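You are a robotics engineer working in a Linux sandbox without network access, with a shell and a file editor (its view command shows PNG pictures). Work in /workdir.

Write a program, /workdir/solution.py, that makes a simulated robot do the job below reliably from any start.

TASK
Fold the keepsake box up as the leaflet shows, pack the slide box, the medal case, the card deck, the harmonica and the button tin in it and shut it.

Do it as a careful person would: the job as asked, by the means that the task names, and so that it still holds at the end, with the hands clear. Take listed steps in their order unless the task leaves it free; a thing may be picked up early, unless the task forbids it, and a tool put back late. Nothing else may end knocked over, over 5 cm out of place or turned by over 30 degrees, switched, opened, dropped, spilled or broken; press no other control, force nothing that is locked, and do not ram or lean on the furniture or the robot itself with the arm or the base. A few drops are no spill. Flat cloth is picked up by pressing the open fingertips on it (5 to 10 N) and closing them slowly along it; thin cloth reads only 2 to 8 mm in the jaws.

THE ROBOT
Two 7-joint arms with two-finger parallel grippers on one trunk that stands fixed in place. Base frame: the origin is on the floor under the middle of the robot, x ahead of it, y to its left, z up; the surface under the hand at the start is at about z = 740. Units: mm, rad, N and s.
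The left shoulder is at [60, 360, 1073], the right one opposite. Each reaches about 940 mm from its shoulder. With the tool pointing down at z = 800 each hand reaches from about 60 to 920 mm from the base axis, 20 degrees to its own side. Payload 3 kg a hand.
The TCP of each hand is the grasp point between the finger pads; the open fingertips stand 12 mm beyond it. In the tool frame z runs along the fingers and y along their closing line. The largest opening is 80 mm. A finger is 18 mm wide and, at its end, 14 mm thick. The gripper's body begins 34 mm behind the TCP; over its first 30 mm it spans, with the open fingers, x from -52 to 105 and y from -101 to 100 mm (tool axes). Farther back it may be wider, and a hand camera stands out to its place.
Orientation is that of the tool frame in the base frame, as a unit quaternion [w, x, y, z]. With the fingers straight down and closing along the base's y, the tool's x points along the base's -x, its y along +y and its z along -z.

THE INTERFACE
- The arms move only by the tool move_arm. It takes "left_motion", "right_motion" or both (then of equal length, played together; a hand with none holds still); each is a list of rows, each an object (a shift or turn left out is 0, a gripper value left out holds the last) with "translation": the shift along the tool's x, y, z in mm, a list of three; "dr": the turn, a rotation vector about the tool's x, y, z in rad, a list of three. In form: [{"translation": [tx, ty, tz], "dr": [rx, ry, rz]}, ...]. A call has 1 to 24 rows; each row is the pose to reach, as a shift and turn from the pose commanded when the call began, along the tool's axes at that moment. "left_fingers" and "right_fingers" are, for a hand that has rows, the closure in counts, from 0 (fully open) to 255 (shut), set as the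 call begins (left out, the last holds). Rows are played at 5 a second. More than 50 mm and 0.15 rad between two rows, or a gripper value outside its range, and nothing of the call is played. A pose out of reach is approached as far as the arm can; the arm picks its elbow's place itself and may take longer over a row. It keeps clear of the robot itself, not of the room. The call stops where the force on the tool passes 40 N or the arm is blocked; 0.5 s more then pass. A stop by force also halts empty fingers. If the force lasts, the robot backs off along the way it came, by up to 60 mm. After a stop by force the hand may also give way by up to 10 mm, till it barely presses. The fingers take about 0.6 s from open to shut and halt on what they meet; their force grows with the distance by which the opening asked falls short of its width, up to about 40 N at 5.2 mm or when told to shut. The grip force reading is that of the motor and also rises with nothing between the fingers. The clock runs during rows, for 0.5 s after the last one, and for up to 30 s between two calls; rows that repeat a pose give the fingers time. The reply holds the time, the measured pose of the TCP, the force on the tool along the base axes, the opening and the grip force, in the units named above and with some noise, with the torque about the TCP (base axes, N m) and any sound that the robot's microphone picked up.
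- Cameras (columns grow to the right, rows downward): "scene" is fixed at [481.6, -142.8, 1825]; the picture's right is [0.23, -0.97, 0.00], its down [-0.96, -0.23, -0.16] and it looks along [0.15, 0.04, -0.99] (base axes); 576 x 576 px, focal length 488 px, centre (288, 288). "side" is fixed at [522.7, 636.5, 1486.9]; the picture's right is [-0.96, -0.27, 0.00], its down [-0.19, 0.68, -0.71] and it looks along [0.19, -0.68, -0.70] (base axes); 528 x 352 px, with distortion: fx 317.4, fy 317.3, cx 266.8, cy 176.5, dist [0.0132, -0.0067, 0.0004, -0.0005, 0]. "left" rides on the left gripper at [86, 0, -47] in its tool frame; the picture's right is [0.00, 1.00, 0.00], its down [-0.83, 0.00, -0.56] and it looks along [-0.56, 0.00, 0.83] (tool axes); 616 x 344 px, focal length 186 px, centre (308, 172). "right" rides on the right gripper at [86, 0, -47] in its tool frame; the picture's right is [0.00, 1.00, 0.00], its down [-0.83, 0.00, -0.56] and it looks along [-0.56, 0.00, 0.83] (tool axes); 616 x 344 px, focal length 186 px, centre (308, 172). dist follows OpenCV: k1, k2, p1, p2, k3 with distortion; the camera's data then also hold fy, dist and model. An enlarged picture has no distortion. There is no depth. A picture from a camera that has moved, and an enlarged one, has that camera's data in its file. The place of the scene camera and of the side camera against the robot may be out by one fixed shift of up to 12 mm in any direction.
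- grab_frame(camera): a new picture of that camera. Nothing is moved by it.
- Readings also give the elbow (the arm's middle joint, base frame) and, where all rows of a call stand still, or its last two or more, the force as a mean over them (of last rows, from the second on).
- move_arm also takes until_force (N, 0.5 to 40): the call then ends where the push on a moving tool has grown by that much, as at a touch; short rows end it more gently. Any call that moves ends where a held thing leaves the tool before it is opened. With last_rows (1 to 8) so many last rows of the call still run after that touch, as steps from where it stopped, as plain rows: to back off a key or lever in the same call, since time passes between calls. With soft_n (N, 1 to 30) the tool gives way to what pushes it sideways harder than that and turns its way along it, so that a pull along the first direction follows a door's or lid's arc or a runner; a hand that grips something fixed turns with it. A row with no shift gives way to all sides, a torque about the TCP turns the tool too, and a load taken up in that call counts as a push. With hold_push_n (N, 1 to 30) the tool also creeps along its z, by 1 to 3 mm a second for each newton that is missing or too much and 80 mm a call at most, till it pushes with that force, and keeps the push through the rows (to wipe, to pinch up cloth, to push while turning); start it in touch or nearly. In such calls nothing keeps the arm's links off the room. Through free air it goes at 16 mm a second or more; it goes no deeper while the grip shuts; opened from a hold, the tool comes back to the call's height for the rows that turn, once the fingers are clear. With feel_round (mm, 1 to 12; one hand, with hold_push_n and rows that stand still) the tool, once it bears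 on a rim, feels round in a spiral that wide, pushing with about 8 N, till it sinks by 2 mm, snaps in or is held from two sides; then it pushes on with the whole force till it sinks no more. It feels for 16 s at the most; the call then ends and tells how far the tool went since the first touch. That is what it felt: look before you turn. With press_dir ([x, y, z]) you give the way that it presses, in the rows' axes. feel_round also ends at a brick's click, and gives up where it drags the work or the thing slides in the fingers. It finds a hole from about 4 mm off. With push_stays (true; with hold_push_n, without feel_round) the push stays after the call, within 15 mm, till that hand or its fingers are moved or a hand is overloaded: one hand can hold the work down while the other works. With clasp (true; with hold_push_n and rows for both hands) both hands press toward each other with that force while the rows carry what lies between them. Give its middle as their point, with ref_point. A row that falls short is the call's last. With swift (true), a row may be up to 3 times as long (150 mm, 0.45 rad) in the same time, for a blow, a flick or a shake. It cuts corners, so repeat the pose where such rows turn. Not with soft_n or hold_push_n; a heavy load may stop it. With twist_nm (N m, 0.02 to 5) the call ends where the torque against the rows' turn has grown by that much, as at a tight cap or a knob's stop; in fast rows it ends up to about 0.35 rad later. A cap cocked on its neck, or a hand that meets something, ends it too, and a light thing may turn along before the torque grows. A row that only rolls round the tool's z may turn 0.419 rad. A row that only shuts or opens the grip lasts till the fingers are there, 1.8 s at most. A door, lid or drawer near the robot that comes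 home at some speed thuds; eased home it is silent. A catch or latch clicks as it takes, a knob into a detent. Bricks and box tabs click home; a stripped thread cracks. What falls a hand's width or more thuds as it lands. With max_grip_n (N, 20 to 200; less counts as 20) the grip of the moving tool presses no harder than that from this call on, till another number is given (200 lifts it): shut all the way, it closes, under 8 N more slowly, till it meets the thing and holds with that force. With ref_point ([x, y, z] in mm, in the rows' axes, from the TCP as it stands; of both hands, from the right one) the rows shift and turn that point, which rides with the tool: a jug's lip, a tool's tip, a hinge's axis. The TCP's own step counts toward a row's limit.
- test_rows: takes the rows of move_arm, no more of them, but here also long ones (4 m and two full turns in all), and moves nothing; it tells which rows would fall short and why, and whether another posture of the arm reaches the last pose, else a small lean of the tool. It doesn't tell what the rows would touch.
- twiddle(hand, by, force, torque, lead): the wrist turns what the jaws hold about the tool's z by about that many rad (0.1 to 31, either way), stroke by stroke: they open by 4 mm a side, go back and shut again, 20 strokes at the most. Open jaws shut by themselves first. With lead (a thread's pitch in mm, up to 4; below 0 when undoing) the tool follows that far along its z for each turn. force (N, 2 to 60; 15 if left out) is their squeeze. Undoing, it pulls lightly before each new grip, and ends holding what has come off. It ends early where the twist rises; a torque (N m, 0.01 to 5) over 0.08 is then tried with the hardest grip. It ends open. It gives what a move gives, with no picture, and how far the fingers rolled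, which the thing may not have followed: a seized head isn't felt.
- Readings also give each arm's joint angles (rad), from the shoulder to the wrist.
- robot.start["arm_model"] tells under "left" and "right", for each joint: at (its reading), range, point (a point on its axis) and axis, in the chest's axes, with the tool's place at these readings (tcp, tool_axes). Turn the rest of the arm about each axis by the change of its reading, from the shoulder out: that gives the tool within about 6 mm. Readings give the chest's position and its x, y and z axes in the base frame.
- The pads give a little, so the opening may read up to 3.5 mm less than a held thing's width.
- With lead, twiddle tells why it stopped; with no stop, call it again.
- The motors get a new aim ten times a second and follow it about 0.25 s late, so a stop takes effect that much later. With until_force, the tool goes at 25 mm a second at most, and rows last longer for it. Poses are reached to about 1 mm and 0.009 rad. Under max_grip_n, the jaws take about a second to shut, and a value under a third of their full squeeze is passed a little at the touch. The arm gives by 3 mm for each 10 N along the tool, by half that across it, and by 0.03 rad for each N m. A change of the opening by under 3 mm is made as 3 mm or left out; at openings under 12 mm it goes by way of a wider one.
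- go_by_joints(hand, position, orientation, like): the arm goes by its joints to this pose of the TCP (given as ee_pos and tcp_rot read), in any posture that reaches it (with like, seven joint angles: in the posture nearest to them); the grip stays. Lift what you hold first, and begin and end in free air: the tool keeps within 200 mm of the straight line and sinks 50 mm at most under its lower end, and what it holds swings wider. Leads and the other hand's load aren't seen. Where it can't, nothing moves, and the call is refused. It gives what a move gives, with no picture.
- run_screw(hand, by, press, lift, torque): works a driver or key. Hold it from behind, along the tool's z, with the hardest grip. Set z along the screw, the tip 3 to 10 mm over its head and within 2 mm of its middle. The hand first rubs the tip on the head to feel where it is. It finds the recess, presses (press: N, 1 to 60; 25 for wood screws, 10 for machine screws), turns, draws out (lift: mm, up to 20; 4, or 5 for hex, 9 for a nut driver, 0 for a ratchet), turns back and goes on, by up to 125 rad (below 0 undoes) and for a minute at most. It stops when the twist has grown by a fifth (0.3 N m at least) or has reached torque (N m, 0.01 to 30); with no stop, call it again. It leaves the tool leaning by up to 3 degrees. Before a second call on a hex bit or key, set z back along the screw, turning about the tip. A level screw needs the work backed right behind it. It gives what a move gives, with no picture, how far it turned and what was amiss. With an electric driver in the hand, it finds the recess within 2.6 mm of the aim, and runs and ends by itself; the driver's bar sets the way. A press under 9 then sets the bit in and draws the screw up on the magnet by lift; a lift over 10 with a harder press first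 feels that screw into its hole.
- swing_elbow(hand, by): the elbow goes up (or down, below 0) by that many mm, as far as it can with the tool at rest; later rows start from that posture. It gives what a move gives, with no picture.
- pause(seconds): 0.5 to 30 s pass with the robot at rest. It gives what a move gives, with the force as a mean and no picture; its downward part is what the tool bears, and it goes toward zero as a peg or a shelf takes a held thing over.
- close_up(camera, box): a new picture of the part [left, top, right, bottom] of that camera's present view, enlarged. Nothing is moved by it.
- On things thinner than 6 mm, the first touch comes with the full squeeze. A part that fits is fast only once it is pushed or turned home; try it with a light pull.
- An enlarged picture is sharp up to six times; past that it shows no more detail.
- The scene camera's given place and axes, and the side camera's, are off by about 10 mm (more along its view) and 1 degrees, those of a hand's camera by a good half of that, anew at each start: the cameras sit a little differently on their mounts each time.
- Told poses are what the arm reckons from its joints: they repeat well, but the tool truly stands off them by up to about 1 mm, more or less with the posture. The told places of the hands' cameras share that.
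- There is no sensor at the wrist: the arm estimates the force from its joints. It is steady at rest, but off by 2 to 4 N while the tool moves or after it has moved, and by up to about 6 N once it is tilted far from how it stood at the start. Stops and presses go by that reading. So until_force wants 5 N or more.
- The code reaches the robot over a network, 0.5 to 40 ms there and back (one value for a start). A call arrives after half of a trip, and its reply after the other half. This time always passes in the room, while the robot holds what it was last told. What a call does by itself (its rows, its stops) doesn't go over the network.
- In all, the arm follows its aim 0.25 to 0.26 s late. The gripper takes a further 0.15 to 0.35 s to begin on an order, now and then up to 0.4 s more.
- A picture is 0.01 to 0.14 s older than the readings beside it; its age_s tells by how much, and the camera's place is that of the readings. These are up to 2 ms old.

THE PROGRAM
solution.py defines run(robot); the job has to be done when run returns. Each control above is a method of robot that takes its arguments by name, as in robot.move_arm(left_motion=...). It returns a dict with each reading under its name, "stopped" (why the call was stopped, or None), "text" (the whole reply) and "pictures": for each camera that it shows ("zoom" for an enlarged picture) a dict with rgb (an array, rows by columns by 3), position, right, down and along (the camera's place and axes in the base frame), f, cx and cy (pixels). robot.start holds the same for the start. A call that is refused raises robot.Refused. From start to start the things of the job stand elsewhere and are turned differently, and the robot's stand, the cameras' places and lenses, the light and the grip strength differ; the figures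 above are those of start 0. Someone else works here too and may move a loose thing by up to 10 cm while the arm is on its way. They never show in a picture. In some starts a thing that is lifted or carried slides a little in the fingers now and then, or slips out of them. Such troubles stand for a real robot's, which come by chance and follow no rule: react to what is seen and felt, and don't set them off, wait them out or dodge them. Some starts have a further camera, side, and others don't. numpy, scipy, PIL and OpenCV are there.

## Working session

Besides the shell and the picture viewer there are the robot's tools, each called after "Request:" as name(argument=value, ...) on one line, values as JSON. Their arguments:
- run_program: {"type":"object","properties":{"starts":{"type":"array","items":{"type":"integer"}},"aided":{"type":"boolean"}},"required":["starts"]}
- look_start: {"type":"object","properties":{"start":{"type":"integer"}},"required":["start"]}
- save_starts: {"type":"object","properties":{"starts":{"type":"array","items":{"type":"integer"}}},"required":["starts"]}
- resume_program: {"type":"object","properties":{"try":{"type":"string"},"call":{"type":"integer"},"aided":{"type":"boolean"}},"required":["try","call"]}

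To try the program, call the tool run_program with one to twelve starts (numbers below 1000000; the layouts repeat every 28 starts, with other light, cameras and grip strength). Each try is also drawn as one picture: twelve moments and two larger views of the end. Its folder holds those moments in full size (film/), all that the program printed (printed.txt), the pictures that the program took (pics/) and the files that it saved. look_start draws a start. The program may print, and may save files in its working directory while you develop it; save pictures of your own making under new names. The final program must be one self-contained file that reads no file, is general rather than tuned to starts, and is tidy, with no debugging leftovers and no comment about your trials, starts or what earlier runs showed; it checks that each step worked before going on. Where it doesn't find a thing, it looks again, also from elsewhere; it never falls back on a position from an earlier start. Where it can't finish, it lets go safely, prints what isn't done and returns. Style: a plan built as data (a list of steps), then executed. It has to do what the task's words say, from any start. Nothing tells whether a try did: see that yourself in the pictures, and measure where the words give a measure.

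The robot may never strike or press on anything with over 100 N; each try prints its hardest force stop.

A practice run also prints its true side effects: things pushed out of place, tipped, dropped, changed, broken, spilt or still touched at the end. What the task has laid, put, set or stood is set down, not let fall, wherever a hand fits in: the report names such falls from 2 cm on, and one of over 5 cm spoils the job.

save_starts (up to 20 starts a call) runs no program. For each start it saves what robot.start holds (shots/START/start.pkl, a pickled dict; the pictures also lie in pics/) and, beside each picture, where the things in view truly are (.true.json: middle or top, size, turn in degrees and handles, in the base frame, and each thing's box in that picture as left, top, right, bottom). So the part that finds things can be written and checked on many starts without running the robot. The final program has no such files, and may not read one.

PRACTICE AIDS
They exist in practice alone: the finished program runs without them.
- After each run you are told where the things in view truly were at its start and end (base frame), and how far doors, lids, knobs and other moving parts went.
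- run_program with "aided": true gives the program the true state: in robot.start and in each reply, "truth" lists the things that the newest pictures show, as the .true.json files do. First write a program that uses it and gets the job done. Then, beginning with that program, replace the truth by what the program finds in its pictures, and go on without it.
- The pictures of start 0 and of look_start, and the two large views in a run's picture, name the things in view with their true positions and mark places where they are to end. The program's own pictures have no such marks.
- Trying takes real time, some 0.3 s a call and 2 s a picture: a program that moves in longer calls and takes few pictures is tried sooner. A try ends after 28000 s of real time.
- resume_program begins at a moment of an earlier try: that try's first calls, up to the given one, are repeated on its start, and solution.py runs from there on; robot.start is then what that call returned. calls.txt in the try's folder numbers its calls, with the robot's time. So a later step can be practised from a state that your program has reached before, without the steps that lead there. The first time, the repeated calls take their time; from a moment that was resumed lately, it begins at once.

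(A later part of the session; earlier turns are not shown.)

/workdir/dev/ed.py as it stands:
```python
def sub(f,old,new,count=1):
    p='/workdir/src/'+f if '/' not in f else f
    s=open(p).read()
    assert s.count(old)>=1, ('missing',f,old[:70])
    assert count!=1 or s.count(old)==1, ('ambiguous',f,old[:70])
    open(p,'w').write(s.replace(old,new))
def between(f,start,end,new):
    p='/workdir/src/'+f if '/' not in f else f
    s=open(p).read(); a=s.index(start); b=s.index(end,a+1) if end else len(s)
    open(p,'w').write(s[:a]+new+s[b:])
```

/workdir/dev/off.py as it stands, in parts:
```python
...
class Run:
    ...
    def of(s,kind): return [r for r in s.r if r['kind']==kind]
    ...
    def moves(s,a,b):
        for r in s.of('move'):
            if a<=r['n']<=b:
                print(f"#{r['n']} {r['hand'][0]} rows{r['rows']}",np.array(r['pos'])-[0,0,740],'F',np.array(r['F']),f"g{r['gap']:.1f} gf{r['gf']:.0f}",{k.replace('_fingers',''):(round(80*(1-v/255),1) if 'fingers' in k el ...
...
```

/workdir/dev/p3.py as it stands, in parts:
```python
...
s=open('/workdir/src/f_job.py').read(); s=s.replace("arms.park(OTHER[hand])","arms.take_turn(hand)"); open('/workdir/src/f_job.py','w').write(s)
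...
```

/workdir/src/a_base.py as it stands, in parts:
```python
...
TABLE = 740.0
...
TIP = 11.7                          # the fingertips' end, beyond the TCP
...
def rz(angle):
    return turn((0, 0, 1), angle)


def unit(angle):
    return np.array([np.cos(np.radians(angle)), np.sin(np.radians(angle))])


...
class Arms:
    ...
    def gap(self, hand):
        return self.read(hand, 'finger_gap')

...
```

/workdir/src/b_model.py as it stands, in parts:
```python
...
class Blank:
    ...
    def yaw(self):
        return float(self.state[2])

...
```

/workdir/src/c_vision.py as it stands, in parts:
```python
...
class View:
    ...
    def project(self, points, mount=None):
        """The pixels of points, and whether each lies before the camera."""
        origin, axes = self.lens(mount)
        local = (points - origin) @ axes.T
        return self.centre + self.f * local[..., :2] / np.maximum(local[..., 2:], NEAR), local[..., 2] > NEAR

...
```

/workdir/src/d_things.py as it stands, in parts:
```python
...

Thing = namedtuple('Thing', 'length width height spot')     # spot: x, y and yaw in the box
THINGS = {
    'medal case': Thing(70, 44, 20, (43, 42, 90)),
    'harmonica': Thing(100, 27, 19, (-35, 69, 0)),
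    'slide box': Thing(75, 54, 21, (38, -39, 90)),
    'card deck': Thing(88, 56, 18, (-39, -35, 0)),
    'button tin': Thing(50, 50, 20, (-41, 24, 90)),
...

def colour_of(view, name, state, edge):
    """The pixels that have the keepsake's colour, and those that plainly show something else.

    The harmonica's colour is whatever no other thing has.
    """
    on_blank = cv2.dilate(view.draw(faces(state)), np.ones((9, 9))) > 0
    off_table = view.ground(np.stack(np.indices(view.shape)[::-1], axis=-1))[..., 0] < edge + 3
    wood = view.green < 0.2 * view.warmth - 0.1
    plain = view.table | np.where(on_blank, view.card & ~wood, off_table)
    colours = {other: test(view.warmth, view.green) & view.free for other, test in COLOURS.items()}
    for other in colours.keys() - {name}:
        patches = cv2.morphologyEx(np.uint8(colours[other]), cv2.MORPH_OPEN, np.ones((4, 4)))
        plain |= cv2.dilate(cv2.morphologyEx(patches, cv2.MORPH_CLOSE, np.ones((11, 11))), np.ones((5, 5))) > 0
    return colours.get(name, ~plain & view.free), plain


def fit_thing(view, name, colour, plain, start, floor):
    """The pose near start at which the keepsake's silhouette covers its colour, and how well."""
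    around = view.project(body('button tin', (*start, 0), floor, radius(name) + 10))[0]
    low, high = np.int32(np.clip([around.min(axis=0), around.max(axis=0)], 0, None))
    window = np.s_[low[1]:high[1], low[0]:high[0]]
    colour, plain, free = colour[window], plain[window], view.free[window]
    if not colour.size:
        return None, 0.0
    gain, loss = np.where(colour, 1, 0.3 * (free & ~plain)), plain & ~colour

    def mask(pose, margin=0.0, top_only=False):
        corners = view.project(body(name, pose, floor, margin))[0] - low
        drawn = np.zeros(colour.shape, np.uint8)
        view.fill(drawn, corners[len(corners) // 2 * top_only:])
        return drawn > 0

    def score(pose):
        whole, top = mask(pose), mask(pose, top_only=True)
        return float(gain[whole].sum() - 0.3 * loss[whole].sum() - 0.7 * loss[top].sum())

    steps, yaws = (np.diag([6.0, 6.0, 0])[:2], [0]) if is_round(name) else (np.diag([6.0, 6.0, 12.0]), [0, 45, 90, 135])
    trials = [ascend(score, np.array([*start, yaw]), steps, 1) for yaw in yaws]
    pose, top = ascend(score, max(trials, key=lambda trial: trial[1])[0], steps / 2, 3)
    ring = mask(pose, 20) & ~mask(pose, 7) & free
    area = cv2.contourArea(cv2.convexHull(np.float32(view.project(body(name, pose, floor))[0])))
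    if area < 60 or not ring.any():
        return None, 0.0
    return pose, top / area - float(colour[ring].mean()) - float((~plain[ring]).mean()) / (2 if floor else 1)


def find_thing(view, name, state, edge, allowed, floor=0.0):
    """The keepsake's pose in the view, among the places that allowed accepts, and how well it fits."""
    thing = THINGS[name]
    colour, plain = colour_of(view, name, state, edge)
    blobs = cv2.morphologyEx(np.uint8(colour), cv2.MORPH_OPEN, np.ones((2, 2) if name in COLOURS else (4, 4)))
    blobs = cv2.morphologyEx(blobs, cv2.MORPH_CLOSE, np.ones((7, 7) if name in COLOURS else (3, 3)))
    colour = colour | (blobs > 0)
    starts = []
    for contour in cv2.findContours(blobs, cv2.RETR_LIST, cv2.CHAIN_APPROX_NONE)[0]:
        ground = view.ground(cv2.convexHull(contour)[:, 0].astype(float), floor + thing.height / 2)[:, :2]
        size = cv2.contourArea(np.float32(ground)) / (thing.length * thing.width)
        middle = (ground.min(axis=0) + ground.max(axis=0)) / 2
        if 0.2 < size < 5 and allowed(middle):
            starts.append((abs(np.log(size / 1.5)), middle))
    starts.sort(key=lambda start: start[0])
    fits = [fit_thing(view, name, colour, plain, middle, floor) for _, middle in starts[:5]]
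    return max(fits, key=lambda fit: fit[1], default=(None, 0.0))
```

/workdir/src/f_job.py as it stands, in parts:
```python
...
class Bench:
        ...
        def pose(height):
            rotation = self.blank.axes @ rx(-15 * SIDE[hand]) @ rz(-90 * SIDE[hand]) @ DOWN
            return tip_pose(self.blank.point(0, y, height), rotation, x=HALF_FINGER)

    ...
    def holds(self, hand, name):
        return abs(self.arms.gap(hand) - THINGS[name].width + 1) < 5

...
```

View /workdir/tmp/m.png

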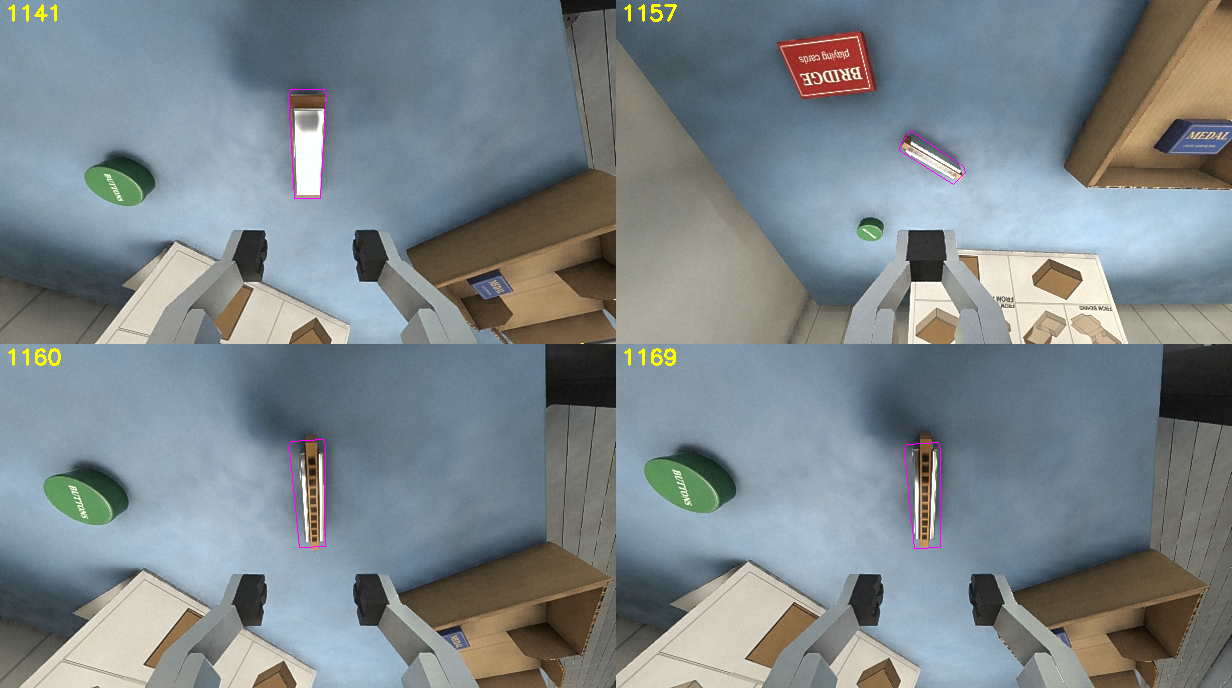

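```bash
cd /workdir/dev && python3 - <<'E' | sed -e 's/FW=[0-9]* //; s/WT=[0-9]* //; s/IW=[0-9]* //; s/nfe=[0-9]* //; s/ffe=[0-9]* //; s/ NS=.*//' | cut -c1-170
from off import *
R=Run('088_start11'); R.moves(1147,1186)
print(); R=Run('088_start36'); R.moves(1130,1168)
print()
for name in sorted(glob.glob('/workdir/runs/08[578]_start*')):
    R=Run(os.path.basename(name))
    m=[r for r in R.of('move') if r['rows']==24 and 'BW=' in r['truth'] and r['gap']>1.5 and r['gap']<5]
    print(os.path.basename(name),[' '.join(w for w in r['truth'].split() if w.startswith(('tilt','BW','LID','FL'))) for r in m])
E
```

```text
#1147 r rows7 [588.1 164.2  30.9] F [-1.  -0.3  0.1] g50.2 gf0 {} T 619 -205 0 FL=58
#1148 r rows6 [588.5 163.5  29.9] F [-0.9  0.  -0.2] g3.0 gf21 {'max_grip_n': 20, 'right': 0.0} T 619 -207 0 FL=70
#1149 r rows24 [589.8  36.  238. ] F [-1.8  0.6 -1.4] g3.0 gf22 {} T 619 -206 0 BW=44 LID=13 FL=49
#1150 r rows21 [ 590.9 -149.8  274. ] F [-0.1  1.6 -0.9] g3.0 gf22 {} T 621 -211 0 BW=87 LID=10 FL=43
#1151 l rows14 [553.8  27.2 128.7] F [-0.1 -0.3 -0.6] g0.0 gf24 {'left': 0.0} T 621 -215 0 BW=88 LID=8 FL=44
#1152 l rows11 [555.2 -89.6 110.4] F [ 0.1  0.5 -1.4] g0.0 gf25 {} T 621 -216 1 BW=88 LID=8 FL=44
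#1154 r rows4 [ 591.  -149.8  273.7] F [ 0.1 -0.5 -0.9] g60.1 gf0 {'max_grip_n': 200, 'right': 59.9} T 621 -216 1 BW=84 LID=6 FL=49
#1155 r rows2 [ 591.6 -192.5  308.7] F [ 0.4 -0.6  1. ] g79.9 gf0 {'right': 80.0} T 621 -216 1 BW=85 LID=6 FL=49
#1156 r rows7 [ 581.5 -297.6  272.4] F [-1.   0.3  0.4] g79.9 gf0 {} T 621 -216 1 BW=85 LID=6 FL=49
#1159 r rows2 [ 581.8 -297.1  323.9] F [-0.2  0.6 -0.9] g79.9 gf0 {} T 621 -216 1 BW=85 LID=6 FL=49
#1160 r rows7 [ 656.3 -142.   272.2] F [-3.7 -0.6  2.7] g79.9 gf0 {} T 621 -216 1 BW=84 LID=7 FL=50
#1161 r rows4 [ 656.3 -142.   272.2] F [-3.3 -0.5  2.3] g79.9 gf0 {'max_grip_n': 200, 'right': 80.0} T 621 -216 1 BW=84 LID=7 FL=50
#1162 r rows0 [ 350.3 -410.3  230.1] F [-0.1  1.6  0.6] g79.9 gf0 {'joints': 1} T 621 -217 1 BW=85 LID=4 FL=59
#1163 l rows1 [554.9 -90.2 129.6] F [-0.5  1.  -2.8] g0.0 gf25 {} T 621 -217 1 BW=85 LID=4 FL=59
#1164 l rows0 [349.6 410.  230.4] F [-0.5 -0.7 -3.1] g0.0 gf25 {'joints': 1} T 621 -217 1 FL=58
#1165 r rows7 [ 409.6 -160.1  271.9] F [-1.4 -1.1  0. ] g50.2 gf0 {'right': 49.9} T 621 -217 1 BW=30 LID=-1
#1168 r rows11 [587.6 107.8 153.8] F [-1.9  0.2  0.6] g50.2 gf0 {} T 621 -217 1 BW=30 LID=-1 FL=58
#1169 r rows6 [587.9 107.9 154. ] F [-2.3  1.5  1.3] g3.0 gf21 {'max_grip_n': 20, 'right': 0.0} T 621 -218 1 BW=31 LID=-1 FL=62
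#1170 r rows24 [589.8 -65.  272.7] F [ 0.   0.  -0.6] g3.0 gf22 {} T 620 -215 1 tilt1 BW=74 LID=4 FL=46
#1171 r rows10 [ 591.9 -164.   274.3] F [-0.6  1.9 -0.5] g3.0 gf22 {} T 621 -217 1 tilt1 BW=90 LID=7 FL=41
#1172 l rows14 [554.2  12.6 130.2] F [-1.5  0.1 -2.3] g0.0 gf25 {'left': 0.0} T 621 -218 1 tilt1 BW=90 LID=7 FL=41
#1173 l rows11 [ 555.1 -104.3  112.3] F [ 0.3  0.8 -3. ] g0.0 gf25 {} T 621 -218 1 tilt1 BW=90 LID=7 FL=41
#1175 r rows4 [ 592.3 -163.7  274.3] F [-0.3  0.9  1.5] g60.1 gf0 {'max_grip_n': 200, 'right': 59.9} T 621 -218 1 BW=90 LID=6 FL=47
#1176 r rows2 [ 591.9 -205.3  309.2] F [-0.9 -0.3  0.2] g79.9 gf0 {'right': 80.0} T 621 -218 1 BW=90 LID=6 FL=47
#1177 r rows7 [ 584.1 -310.7  272.7] F [-0.8  1.5 -0.4] g79.9 gf0 {} T 621 -218 1 BW=90 LID=6 FL=47
#1180 r rows2 [ 583.6 -310.7  324.9] F [-0.7  0.1 -1.6] g79.9 gf0 {} T 621 -218 1 BW=90 LID=6 FL=47
#1181 r rows7 [ 654.6 -147.8  255.2] F [ 0.4 -0.1 -1.2] g79.9 gf0 {} T 621 -218 1 BW=90 LID=6 FL=47
#1182 r rows11 [ 656.1 -240.5  225.7] F [-0.8  1.4  0.4] g79.9 gf1 {} T 621 -219 1 BW=90 LID=30 FL=47
#1183 l rows14 [ 648.6 -100.9   46. ] F [-1.4  2.1 -1.8] g0.0 gf25 {} T 621 -223 1 BW=90 LID=29 FL=47
#1184 r rows14 [ 658.3 -319.8  130.8] F [-1.1 -0.2 -0.5] g79.9 gf0 {} T 621 -223 1 BW=90 LID=70 FL=47 nbe=90 fbe=90 
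#1185 r rows4 [ 657.5 -292.9  125.2] F [-1.6 -0.6 -0.1] g66.7 gf0 {'right': 66.8} T 621 -223 1 BW=90 LID=70 FL=47 nbe=90 fbe=90 FWg=95 
#1186 r rows3 [ 657.2 -293.6  121.9] F [-1.6 -0.5  0.4] g67.0 gf0 {'right': 65.3} T 621 -223 1 BW=90 LID=70 FL=47 nbe=90 fbe=90 FWg=95 

#1130 r rows7 [587.3 164.9  30.3] F [0.7 2.4 2.7] g50.4 gf0 {} T 619 -203 0 FL=58
#1131 r rows6 [587.8 164.6  30.1] F [-1.3  4.2  2.8] g2.9 gf24 {'max_grip_n': 20, 'right': 0.0} T 619 -205 0 FL=70
#1132 r rows24 [587.8  36.4 238.2] F [ 0.6  3.  -0.9] g2.9 gf24 {} T 619 -204 0 BW=44 LID=13 FL=49
#1133 r rows21 [ 588.3 -149.4  273.6] F [0.6 2.8 0.6] g2.9 gf24 {} T 619 -217 1 BW=86 LID=10 FL=45
#1134 l rows14 [551.8  27.4 128.6] F [-1.4  1.8 -0.5] g0.0 gf18 {'left': 0.0} T 619 -218 0 BW=86 LID=9 FL=45
#1135 l rows11 [552.5 -89.9 110.8] F [ 0.9 -0.1 -1. ] g0.0 gf17 {} T 619 -218 0 BW=87 LID=8 FL=45
#1137 r rows4 [ 588.1 -149.4  273.7] F [0.4 1.4 1.4] g59.4 gf0 {'max_grip_n': 200, 'right': 59.9} T 619 -218 0 BW=84 LID=6 FL=50
#1138 r rows2 [ 588.3 -191.8  307.9] F [1.7 1.9 1.6] g80.0 gf0 {'right': 80.0} T 619 -218 0 BW=84 LID=6 FL=50
#1139 r rows7 [ 579.7 -296.6  271.2] F [0.4 1.5 0.8] g80.0 gf0 {} T 619 -218 0 BW=84 LID=6 FL=50
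#1142 r rows2 [ 578.6 -297.2  325.1] F [0.6 2.1 0.3] g80.0 gf0 {} T 619 -218 0 BW=84 LID=6 FL=50
#1143 r rows7 [ 653.8 -145.5  275.3] F [0.  2.6 1.1] g80.0 gf0 {} T 619 -218 1 BW=84 LID=7 FL=53
#1144 r rows4 [ 654.1 -145.5  275.6] F [0.2 2.6 0.7] g80.0 gf0 {'max_grip_n': 200, 'right': 80.0} T 619 -218 1 BW=84 LID=6 FL=53
#1145 r rows0 [ 349.4 -410.3  229.6] F [0.7 0.4 1.3] g80.0 gf0 {'joints': 1} T 614 -219 3 BW=83 LID=5 FL=59
#1146 l rows1 [552.7 -89.3 129.8] F [-0.1  1.2 -2.6] g0.0 gf17 {} T 614 -220 3 BW=83 LID=5 FL=59
#1147 l rows0 [350.4 409.9 229.7] F [ 1.3 -1.2  0.1] g0.0 gf18 {'joints': 1} T 614 -220 3 FL=58
#1148 r rows7 [ 408.3 -161.   270.9] F [-0.3 -0.3 -0.1] g50.0 gf0 {'right': 49.9} T 614 -220 3 BW=30 FL=58
#1151 r rows10 [567.7 100.7 156.3] F [-0.4  2.6  2.1] g50.0 gf0 {} T 614 -220 3 BW=30 FL=58
#1152 r rows6 [567.3 100.5 156.7] F [1.1 4.5 3.4] g2.7 gf24 {'max_grip_n': 20, 'right': 0.0} T 614 -220 3 BW=30 FL=64
#1153 r rows24 [577.  -72.1 272.3] F [-1.5  0.3  1.1] g2.9 gf24 {} T 615 -217 3 BW=73 LID=5 FL=46
#1154 r rows10 [ 581.3 -168.4  274.4] F [0.5 2.4 0.2] g2.9 gf24 {} T 614 -226 3 tilt1 BW=89 LID=7 FL=43
#1155 l rows14 [537.3   7.2 129.9] F [-0.9 -0.6 -0.1] g0.0 gf17 {'left': 0.0} T 615 -231 3 tilt1 BW=88 LID=7 FL=44
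#1156 l rows11 [ 543.3 -110.4  111.6] F [-0.9  0.8 -0.3] g0.0 gf18 {} T 615 -231 3 tilt1 BW=88 LID=7 FL=44
#1158 r rows4 [ 581.7 -168.1  274.4] F [0.5 3.1 0.9] g60.1 gf0 {'max_grip_n': 200, 'right': 59.9} T 615 -232 3 BW=85 LID=7 FL=48
#1159 r rows2 [ 583.6 -210.2  309.5] F [1.6 0.3 1. ] g80.0 gf0 {'right': 80.0} T 615 -232 3 BW=85 LID=7 FL=48
#1160 r rows7 [ 579.1 -316.3  272.7] F [0.4 2.2 0.5] g80.0 gf0 {} T 615 -232 3 BW=85 LID=7 FL=48
#1163 r rows2 [ 579.5 -315.8  324.9] F [-2.2  1.6  1.3] g80.0 gf0 {} T 615 -232 3 BW=85 LID=7 FL=48
#1164 r rows7 [ 645.2 -159.   254.2] F [-2.1  0.3  1.8] g80.0 gf0 {} T 615 -232 3 BW=85 LID=7 FL=48
#1165 r rows11 [ 651.  -251.3  225. ] F [-0.9  3.8  3. ] g80.0 gf0 {} T 615 -233 3 BW=90 LID=30 FL=48
#1166 l rows13 [ 637.3 -112.    45. ] F [ 0.5  1.7 -0.5] g0.0 gf18 {} T 615 -236 3 BW=90 LID=29 FL=48
#1167 r rows14 [ 655.  -331.   130.3] F [-2.3  2.1  2.9] g79.8 gf0 {} T 615 -236 3 BW=90 LID=70 FL=48 nbe=90 fbe=90 
#1168 r rows4 [ 653.  -303.9  125.2] F [-1.5  1.3  2.1] g67.0 gf0 {'right': 66.8} T 615 -236 3 BW=90 LID=70 FL=48 nbe=90 fbe=90 FWg=97 

085_start0 []
085_start10 ['tilt1 BW=1']
085_start12 ['tilt1 BW=1']
085_start3 ['tilt1 BW=1', 'BW=44 LID=13 FL=50']
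087_start1 ['tilt1 BW=1', 'tilt1 BW=31 LID=28 FL=47']
087_start2 ['tilt1 BW=1', 'BW=45 LID=13 FL=47']
087_start4 ['tilt1 BW=1', 'BW=44 LID=13 FL=53']
087_start6 ['BW=44 LID=13 FL=53']
087_start7 ['tilt1 BW=1', 'BW=44 LID=14 FL=49']
087_start8 ['tilt1 BW=1', 'BW=44 LID=13 FL=50']
088_start0 []
088_start10 ['BW=44 LID=14 FL=49']
088_start11 ['BW=44 LID=13 FL=49', 'tilt1 BW=74 LID=4 FL=46']
088_start12 ['tilt1 BW=1', 'tilt2 BW=27 LID=31 FL=48']
088_start13 ['tilt1 BW=1', 'tilt1 BW=45 LID=14 FL=48']
088_start28 ['tilt1 BW=1', 'BW=44 LID=14 FL=54']
088_start36 ['tilt1 BW=1', 'BW=44 LID=13 FL=49', 'BW=73 LID=5 FL=46']
088_start5 ['BW=44 LID=14 FL=52']
088_start7 ['BW=44 LID=13 FL=49']
088_start9 ['tilt1 BW=44 LID=13 FL=48']
```

```bash
cd /workdir && cat dev/ed.py && cat dev/trace.py && cat dev/mock.py | head -80 && cat dev/resight.py && cat dev/remeasure.py && cat dev/clr.py
```

```text
def sub(f,old,new,count=1):
    p='/workdir/src/'+f if '/' not in f else f
    s=open(p).read()
    assert s.count(old)>=1, ('missing',f,old[:70])
    assert count!=1 or s.count(old)==1, ('ambiguous',f,old[:70])
    open(p,'w').write(s.replace(old,new))
def between(f,start,end,new):
    p='/workdir/src/'+f if '/' not in f else f
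    s=open(p).read(); a=s.index(start); b=s.index(end,a+1) if end else len(s)
    open(p,'w').write(s[:a]+new+s[b:])
def TRACE(g):
    return [(g['Pinch'], 'climb sweep'), (g['Bench'], 'hold_down seek look_again slide take lower put_down spare_place'), (g['Job'], 'press_over seat_tabs let_go')]
"""dry run: python3 dev/mock.py START EDGE -> catches crashes, reach limits and arm-arm nearness"""
import sys; sys.path.insert(0,'/workdir/dev')
import kin,json,pickle,glob,numpy as np
G={}
exec(''.join(open(f).read() for f in sorted(glob.glob('/workdir/src/[a-z]_*.py'))),G); globals().update({k:v for k,v in G.items() if not k.startswith('__')})
def dry(start,edge):
    tr={t['name']:t for t in json.load(open(f'/workdir/shots/{start}/pics/000_scene.true.json'))['things']}
    S=pickle.load(open(f'/workdir/shots/{start}/start.pkl','rb'))
    W={'step':'','worst':{}}
    def note(kind,val,info):
        k=(W['step'],kind)
        if k not in W['worst'] or val>W['worst'][k][0]: W['worst'][k]=(val,info)
    class Robot:
        class Refused(Exception): pass
        def __init__(s):
            s.start=S; s.r={k:v for k,v in S.items() if k not in('pictures','arm_model')}; s.q={h:np.array(S[h+'_joint angles']) for h in HANDS}; s.n=0; s.t=0
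        def pause(s,seconds): s.t+=seconds; return dict(s.r)
        def go_by_joints(s,hand,position,orientation,like):
            s.q[hand]=np.array(like); s.r[hand+'_ee_pos']=np.array(position); s.r[hand+'_tcp_rot']=orientation; s.r[hand+'_joint angles']=s.q[hand]; s.t+=3; return dict(s.r)
        def move_arm(s,**k):
            h='left' if 'left_motion' in k else 'right'; rows=k[h+'_motion']; assert 1<=len(rows)<=24
            w,x,y,z=s.r[h+'_tcp_rot']; R=Rotation.from_quat([x,y,z,w]).as_matrix(); p=np.array(s.r[h+'_ee_pos']); last=(p,R)
            s.t+=len(rows)*.2+.5
            for row in rows:
                P=p+R@row['translation']; Q=R@Rotation.from_rotvec(row['dr']).as_matrix()
                if np.linalg.norm(P-last[0])>50 or Rotation.from_matrix(last[1].T@Q).magnitude()>.15: note('LONG ROW',1,(np.linalg.norm(P-last[0]),Rotation.from_matrix(last[1].T@Q).magnitude()))
                if np.linalg.norm(P-last[0])>2 or abs(last[1]-Q).max()>.02:
                    s.q[h],e,m=kin.ARM[h].ik(P,Q,s.q[h],it=16)
                    if e>3: s.q[h],e,m=kin.ARM[h].ik(P,Q,s.q[h],it=60)
                    if e>3: note('reach '+h,e,P.round().tolist())
                    c=kin.clearance(s.q['left'],s.q['right'])[0]
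                    if c<60: note('near',-c,P.round().tolist())
                last=P,Q
            s.r[h+'_joint angles']=s.q[h]; s.r[h+'_ee_pos']=P; x,y,z,w=Rotation.from_matrix(Q).as_quat(); s.r[h+'_tcp_rot']=[w,x,y,z]
            if h+'_fingers' in k: s.r[h+'_finger_gap']=W.get('width',0) if k.get('max_grip_n')==20 else 80*(1-k[h+'_fingers']/255)
            s.r['heard']='click, click' if W['step'].startswith('roll') else ''
            return dict(s.r)
    robot=Robot(); job=Job(robot); b=tr['keepsake box']; m=abs(b['yaw'])>90
    job.view=lambda hand:None
    job.measure=lambda views,spans=None:True
    job.sight=lambda *a,**k:True
    job.gain={h:3 for h in HANDS}; job.edge=edge
    job.blank.state[:3]=b['centre'][0],b['centre'][1],b['yaw']
    if m: job.arms.mirror(); job.blank.state[1:3]=-b['centre'][1],wrap(180-b['yaw'])
    job.places={n:np.array([*tr[n]['centre'][:2],tr[n]['yaw']])*([1,-1,-1] if m else 1) for n in THINGS}
    job.bare=(GRID[...,0]>edge)&(GRID[...,0]<960)&(abs(GRID[...,1])<620)&~((GRID[...,0]>edge+370)&(abs(GRID[...,1])<200))
    G['search_blank']=lambda views,state:(state,1); G['coarse_pose']=lambda v,s,*a:(s,1); G['fine_fit']=lambda v,s,*a:(s,1)
    class V:
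        def balance(s,st): pass
    job.view=lambda hand:V()
    def wrapm(cls,name,pre=None,post=None):
        f=ORIG.setdefault((cls,name),getattr(cls,name))
        def g(self,*a,**k):
            if pre: pre(self,*a,**k)
            r=f(self,*a,**k)
            if post: post(self,*a,**k)
            return r
        setattr(cls,name,g)
    def setang(v): job.blank[W['panel']]=v
    wrapm(Job,'raise_panel',lambda s,n,*a:W.update(panel=n))
    wrapm(Pinch,'climb',post=lambda s,*a:setang(job.blank[W['panel']]+18))
    wrapm(Pinch,'sweep',post=lambda s,g,*a:setang(min(g*SET,74 if job.blank[W['panel']]<45 and 'wing' not in W['panel'] else 99)))
    wrapm(Job,'press_over',post=lambda s,h,c,*a:job.blank.__setitem__('near side' if c.out[0]<0 else 'far side',93))
    wrapm(Job,'take',lambda s,h,n:W.update(width=THINGS[n].width-1),lambda s,h,n:print('   take',n,h,s.places[n].round()) if W['step'][:4]!='pack' else None)
    wrapm(Job,'drag',lambda s,k,h,t,l:W.update(width=t,t=t))
    wrapm(Job,'clear_way',post=lambda s:W.update(width=W.get('t',3)))
    for n in('raise_front','raise_lid'): wrapm(Job,n,lambda s:W.update(width=3))
    for title,action,*a in PLAN:
        W['step']=title
        if title=='find the blank': continue
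        if title=='find the keepsakes': job.choose_work_place(); continue
        try: carry_out(job,getattr(Job,action.__name__),a)
        except GiveUp as e: print('GIVEUP',title,e); break
    print(start,'edge',edge,'time',round(robot.t))
    for k,v in W['worst'].items(): print('  ',k,round(v[0]),v[1])
ORIG={}
for a in sys.argv[1:]:
    s,e=a.split(':'); dry(int(s),float(e))
import sys
from off import *
for run in sys.argv[1:]:
  r=Run(run); edge=[s for s in r.of('step')][-1]['job']['edge']
  out=[]
  for s in r.of('sight'):
    best=(None,0,0)
    for n in s['views']:
        v=r.view(n)
        al=(lambda p:edge<p[0]<1050 and abs(p[1])<720) if len(s['views'])>1 or np.isnan(s['true'][0]) else (lambda p:np.linalg.norm(p-s['true'][:2])<130)
        pose,fit=find_thing(v,s['name'],s['state'],edge,al,s['floor'])
        if fit>best[1]: best=pose,fit
    e=np.r_[best[0][:2]-s['true'][:2],0 if is_round(s['name']) else wrap(best[0][2]-s['true'][2],180)] if best[0] is not None else np.full(3,99.)
    if s['floor'] or best[1]<0.75 or abs(e).max()>3: print(run,s['n'],s['name'],s['floor'],f'{best[1]:.2f}',e)
"""remeasure.py RUN... : re-fit all recorded measures with the present code; prints the bad ones"""
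import sys
from off import *
from multiprocessing import Pool
def one(name):
    r=Run(name); out=[]; E=[]
    steps=[(s['n'],s['number']) for s in r.of('step')]
    for s in r.of('measure'):
        b=Bench.__new__(Bench); b.blank=Blank(); b.blank.state=s['prior'].copy()
        try: views=[r.view(n) for n in s['views']]
        except KeyError: continue
        ok=b.measure(views,s['spans']); e=b.blank.state-s['true']; st=max([k for n,k in steps if n<s['n']],default=0)
        e[INDEX['wall top']]+=e[INDEX['inner wall']]; e[INDEX['inner wall']]=0
        E.append(np.nan_to_num(abs(e[:3])))
        lim=np.r_[3,4,1.5,[7 if h in (s['spans'] or {}) and 'ear' not in h else 20 for h in HINGES]]
        if not ok or (abs(e)>lim).any(): out.append(f"{name} #{s['n']} step {st} ok={ok} {e[:3]} "+' '.join(f'{h}:{e[INDEX[h]]:.0f}' for h in HINGES if abs(e[INDEX[h]])>lim[INDEX[h]]))
    return '\n'.join(out+[f'{name} n={len(E)} mean {np.mean(E,0).round(2).tolist()}'])
if __name__=='__main__':
    for o in Pool(4).map(one,sys.argv[1:]): print(o)
"""clr.py RUN [limit] : calls where the arms come close"""
import sys
from off import *
import kin
r=Run(sys.argv[1]); lim=float(sys.argv[2]) if len(sys.argv)>2 else 50
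steps=[(s['n'],s['number']) for s in r.of('step')]
best={}
for m in r.of('move'):
    c,a,b=kin.clearance(m['q']['left'],m['q']['right'])
    st=max([k for n,k in steps if n<m['n']],default=0)
    if c<lim and len(sys.argv)>3: print(m['n'],st,m['hand'],f'{c:.0f}',a,b,'elb',kin.ARM['left'].fk(m['q']['left'])[2][3],kin.ARM['right'].fk(m['q']['right'])[2][3])
    if c<best.get(st,(lim,))[0]: best[st]=(c,m['n'],a,b)
for st,(c,n,a,b) in best.items(): print('step',st,f'#{n} {c:.0f}',a.round(),b.round())
```

```bash
cd /workdir
grep -n "body(\|footprint(\|radius(\|is_round(" src/*.py dev/wrap.py dev/off.py dev/resight.py dev/mock.py | cut -c1-170
```

```text
src/d_things.py:19:def is_round(name):
src/d_things.py:23:def radius(name):
src/d_things.py:25:    return thing.width / 2 if is_round(name) else float(np.hypot(thing.length, thing.width)) / 2
src/d_things.py:28:def body(name, pose, floor=0.0, margin=0.0):
src/d_things.py:32:    if is_round(name):
src/d_things.py:40:def footprint(name, pose):
src/d_things.py:44:    if is_round(name):
src/d_things.py:67:    around = view.project(body('button tin', (*start, 0), floor, radius(name) + 10))[0]
src/d_things.py:76:        corners = view.project(body(name, pose, floor, margin))[0] - low
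src/d_things.py:85:    steps, yaws = (np.diag([6.0, 6.0, 0])[:2], [0]) if is_round(name) else (np.diag([6.0, 6.0, 12.0]), [0, 45, 90, 135])
src/d_things.py:89:    area = cv2.contourArea(cv2.convexHull(np.float32(view.project(body(name, pose, floor))[0])))
src/f_job.py:27:            load = (body(self.held[1], (0, 0, 0), -TABLE - 9 - TIP, 8) - [0, 0, 4]) * [1, 1, -1]
src/f_job.py:209:                 if np.linalg.norm(footprint(name, self.places[name]) - point[:2], axis=1).min() < 10]
src/f_job.py:220:        if best and is_round(name):
src/f_job.py:251:        others = [footprint(other, place) for other, place in self.places.items()
src/f_job.py:265:        points = footprint(name, place)
src/f_job.py:283:            points = footprint(name, place)
src/f_job.py:345:            return min(room, radius(name) + 30) - abs(swerve) / 10, path[-1]
src/f_job.py:353:            room = min(self.finger_room(name, place), self.room_round(footprint(name, place), name), 12)
src/g_fold.py:218:        corners = self.blank.local(body(name, self.places[name]))
dev/off.py:47:        cv2.polylines(im,[np.int32(cv2.convexHull(np.float32(v.project(body(name,pose,floor))[0]))*k+k/2)],True,(255,0,255),1)
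dev/resight.py:13:    e=np.r_[best[0][:2]-s['true'][:2],0 if is_round(s['name']) else wrap(best[0][2]-s['true'][2],180)] if best[0] is not None else np.full(3,99.)
```

```bash
cd /workdir && cp -r src src_088 && cd dev && python3 - <<'E'
from ed import *
between('d_things.py',"Thing = namedtuple(","THINGS = {",'''class Thing(namedtuple('Thing', 'length width height spot')):
    """A keepsake's size, and its spot in the box: x, y and yaw."""

    @property
    def is_round(self):
        return self.length == self.width

    @property
    def radius(self):
        return self.width / 2 if self.is_round else float(np.hypot(self.length, self.width)) / 2

    @property
    def stances(self):
        """The shapes that it can have on a table: a narrow one may come to stand on its edge."""
        return [self] + [self._replace(width=self.height, height=self.width)] * (self.width < 2 * self.height)

    def body(self, pose, floor=0.0, margin=0.0):
        """Its corners when it lies at pose (x, y, yaw), floor above the table."""
        half = np.array([self.length, self.width]) / 2 + margin
        if self.is_round:
            ring = [unit(angle) * half for angle in range(0, 360, 20)]
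        else:
            ring = [half * signs for signs in ((1, 1), (-1, 1), (-1, -1), (1, -1))]
        corners = np.array([(x, y, z) for z in (0, self.height) for x, y in ring])
        return corners @ rz(pose[2]).T + [pose[0], pose[1], TABLE + floor]

    def footprint(self, pose):
        """Points all over the part of the table that it covers."""
        grid = np.array([(x, y) for x in np.linspace(-0.5, 0.5, 7) for y in np.linspace(-0.5, 0.5, 5)])
        if self.is_round:
            grid /= np.maximum(1, 2 * np.linalg.norm(grid, axis=1, keepdims=True))
        return grid * [self.length, self.width] @ rz(pose[2])[:2, :2].T + pose[:2]


''')
between('d_things.py',"def is_round(name):","def colour_of(","")
sub('d_things.py',"def fit_thing(view, name, colour,","def fit_thing(view, thing, colour,")
sub('d_things.py',"view.project(body('button tin', (*start, 0), floor, radius(name) + 10))[0]","view.project(THINGS['button tin'].body((*start, 0), floor, thing.radius + 10))[0]")
sub('d_things.py',"view.project(body(name, pose, floor, margin))","view.project(thing.body(pose, floor, margin))")
sub('d_things.py',"""    steps, yaws = (np.diag([6.0, 6.0, 0])[:2], [0]) if is_round(name) else (np.diag([6.0, 6.0, 12.0]), [0, 45, 90, 135])
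""","""    steps, yaws = np.diag([6.0, 6.0, 12.0]), [0, 45, 90, 135]
    if thing.is_round:
        steps, yaws = steps[:2], yaws[:1]
""")
sub('d_things.py',"view.project(body(name, pose, floor))","view.project(thing.body(pose, floor))")
sub('d_things.py',"fits = [fit_thing(view, name, colour, plain, middle, floor) for _, middle in starts[:5]]",
 "fits = [fit_thing(view, stance, colour, plain, middle, floor) for _, middle in starts[:5] for stance in thing.stances]")
sub('f_job.py',"(body(self.held[1], (0, 0, 0), -TABLE - 9 - TIP, 8)","(THINGS[self.held[1]].body((0, 0, 0), -TABLE - 9 - TIP, 8)")
sub('f_job.py',"footprint(name, self.places[name])","THINGS[name].footprint(self.places[name])")
sub('f_job.py',"is_round(name)","THINGS[name].is_round")
sub('f_job.py',"footprint(other, place)","THINGS[other].footprint(place)")
sub('f_job.py',"footprint(name, place)","THINGS[name].footprint(place)",3)
sub('f_job.py',"radius(name) + 30","THINGS[name].radius + 30")
sub('g_fold.py',"body(name, self.places[name])","THINGS[name].body(self.places[name])")
sub('f_job.py',"return abs(self.arms.gap(hand) - THINGS[name].width + 1) < 5","return any(abs(self.arms.gap(hand) - stance.width + 1) < 5 for stance in THINGS[name].stances)")
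sub('/workdir/dev/off.py',"body(name,pose,floor)","THINGS[name].body(pose,floor)")
sub('/workdir/dev/resight.py',"is_round(s['name'])","THINGS[s['name']].is_round")
E
python3 resight.py 088_start0 088_start28 088_start36 088_start12 088_start5 088_start9 088_start7 2>&1 | awk '$4!="3.0" && $5!="3.0" || 1' | head -70
```

```text
088_start0 52 medal case 0.0 0.80 [ 1.7 -0.3 -4. ]
088_start0 52 card deck 0.0 1.01 [-1.  -3.3  0. ]
088_start0 1117 medal case 3.0 0.66 [-0.1  1.4  0.2]
088_start0 1141 harmonica 0.0 0.98 [-2.4 -3.8  0. ]
088_start0 1157 harmonica 0.0 0.60 [0.1 1.7 1. ]
088_start0 1178 harmonica 0.0 0.87 [2.6 3.5 0.8]
088_start28 52 medal case 0.0 0.86 [ 1.   0.4 -4. ]
088_start28 52 button tin 0.0 0.98 [ 3.3 -1.6  0. ]
088_start28 997 medal case 3.0 0.68 [ 0.   0.1 -0.5]
088_start28 1011 harmonica 0.0 0.91 [-4.  -0.6  2. ]
088_start28 1031 harmonica 3.0 0.75 [-1.4  2.   1. ]
088_start28 1053 slide box 3.0 1.01 [ 0.2 -2.2 -0.5]
088_start28 1075 card deck 3.0 0.95 [-0.5 -0.6  1. ]
088_start28 1107 button tin 3.0 0.82 [-0.4  0.9  0. ]
088_start36 1018 medal case 3.0 0.72 [ 0.2 -0.5 -0.2]
088_start36 1040 harmonica 3.0 0.76 [-1.2  0.1  0.8]
088_start36 1072 slide box 3.0 1.01 [ 0.3 -1.7  1.2]
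088_start36 1094 card deck 3.0 0.93 [-0.9 -1.1  0.5]
088_start36 1114 button tin 3.0 0.80 [-0.5  0.2  0. ]
088_start12 52 harmonica 0.0 1.01 [-0.2  4.8 -4. ]
088_start12 52 button tin 0.0 0.93 [-0.5  3.6  0. ]
088_start12 65 harmonica 0.0 0.87 [-2.2  3.5  0. ]
088_start12 1011 medal case 3.0 0.76 [ 0.9  2.6 -0.5]
088_start12 1033 harmonica 3.0 0.87 [ 1.1 -0.3  0.2]
088_start12 1055 slide box 3.0 1.03 [-0.4  4.1  1. ]
088_start12 1077 card deck 3.0 0.96 [0.9 0.4 0. ]
088_start12 1108 button tin 3.0 0.78 [-0.2  0.7  0. ]
088_start5 52 medal case 0.0 0.90 [-0.6  3.2  2. ]
088_start5 52 harmonica 0.0 0.76 [0.9 5.7 1. ]
088_start5 66 medal case 0.0 0.88 [-3.4  0.6  0. ]
088_start5 1071 medal case 3.0 0.76 [0.6 2.  0. ]
088_start5 1103 harmonica 3.0 0.92 [1.4 0.5 0. ]
088_start5 1125 slide box 3.0 0.95 [0.8 1.4 1.5]
088_start5 1147 card deck 3.0 0.93 [-0.6 -1.8 -0.2]
088_start5 1150 button tin 0.0 0.59 [ 0.5 -0.9  0. ]
088_start5 1167 button tin 3.0 0.82 [0.3 0.6 0. ]
088_start9 52 medal case 0.0 0.70 [-3.3 -5.5  3. ]
088_start9 52 harmonica 0.0 0.97 [-6.9  3.3  0.5]
088_start9 52 button tin 0.0 0.97 [4.2 1.2 0. ]
088_start9 975 medal case 3.0 0.77 [-0.5  1.2  0.2]
088_start9 997 harmonica 3.0 0.85 [-2.5  1.9  0. ]
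088_start9 1019 slide box 3.0 1.00 [-0.1 -1.8  0. ]
088_start9 1041 card deck 3.0 0.95 [0.2 0.4 0. ]
088_start9 1072 button tin 3.0 0.85 [0.8 1.3 0. ]
088_start7 1152 medal case 3.0 0.86 [ 0.5 -0.8  1. ]
088_start7 1173 harmonica 0.0 0.98 [-3.6 -1.2  2. ]
088_start7 1212 harmonica 3.0 0.86 [-0.3  0.7 -2. ]
088_start7 1234 slide box 3.0 1.02 [ 0.8 -0.7  1. ]
088_start7 1256 card deck 3.0 0.98 [ 0.1 -0.1 -0.5]
088_start7 1287 button tin 3.0 0.80 [-0.3  2.2  0. ]
```

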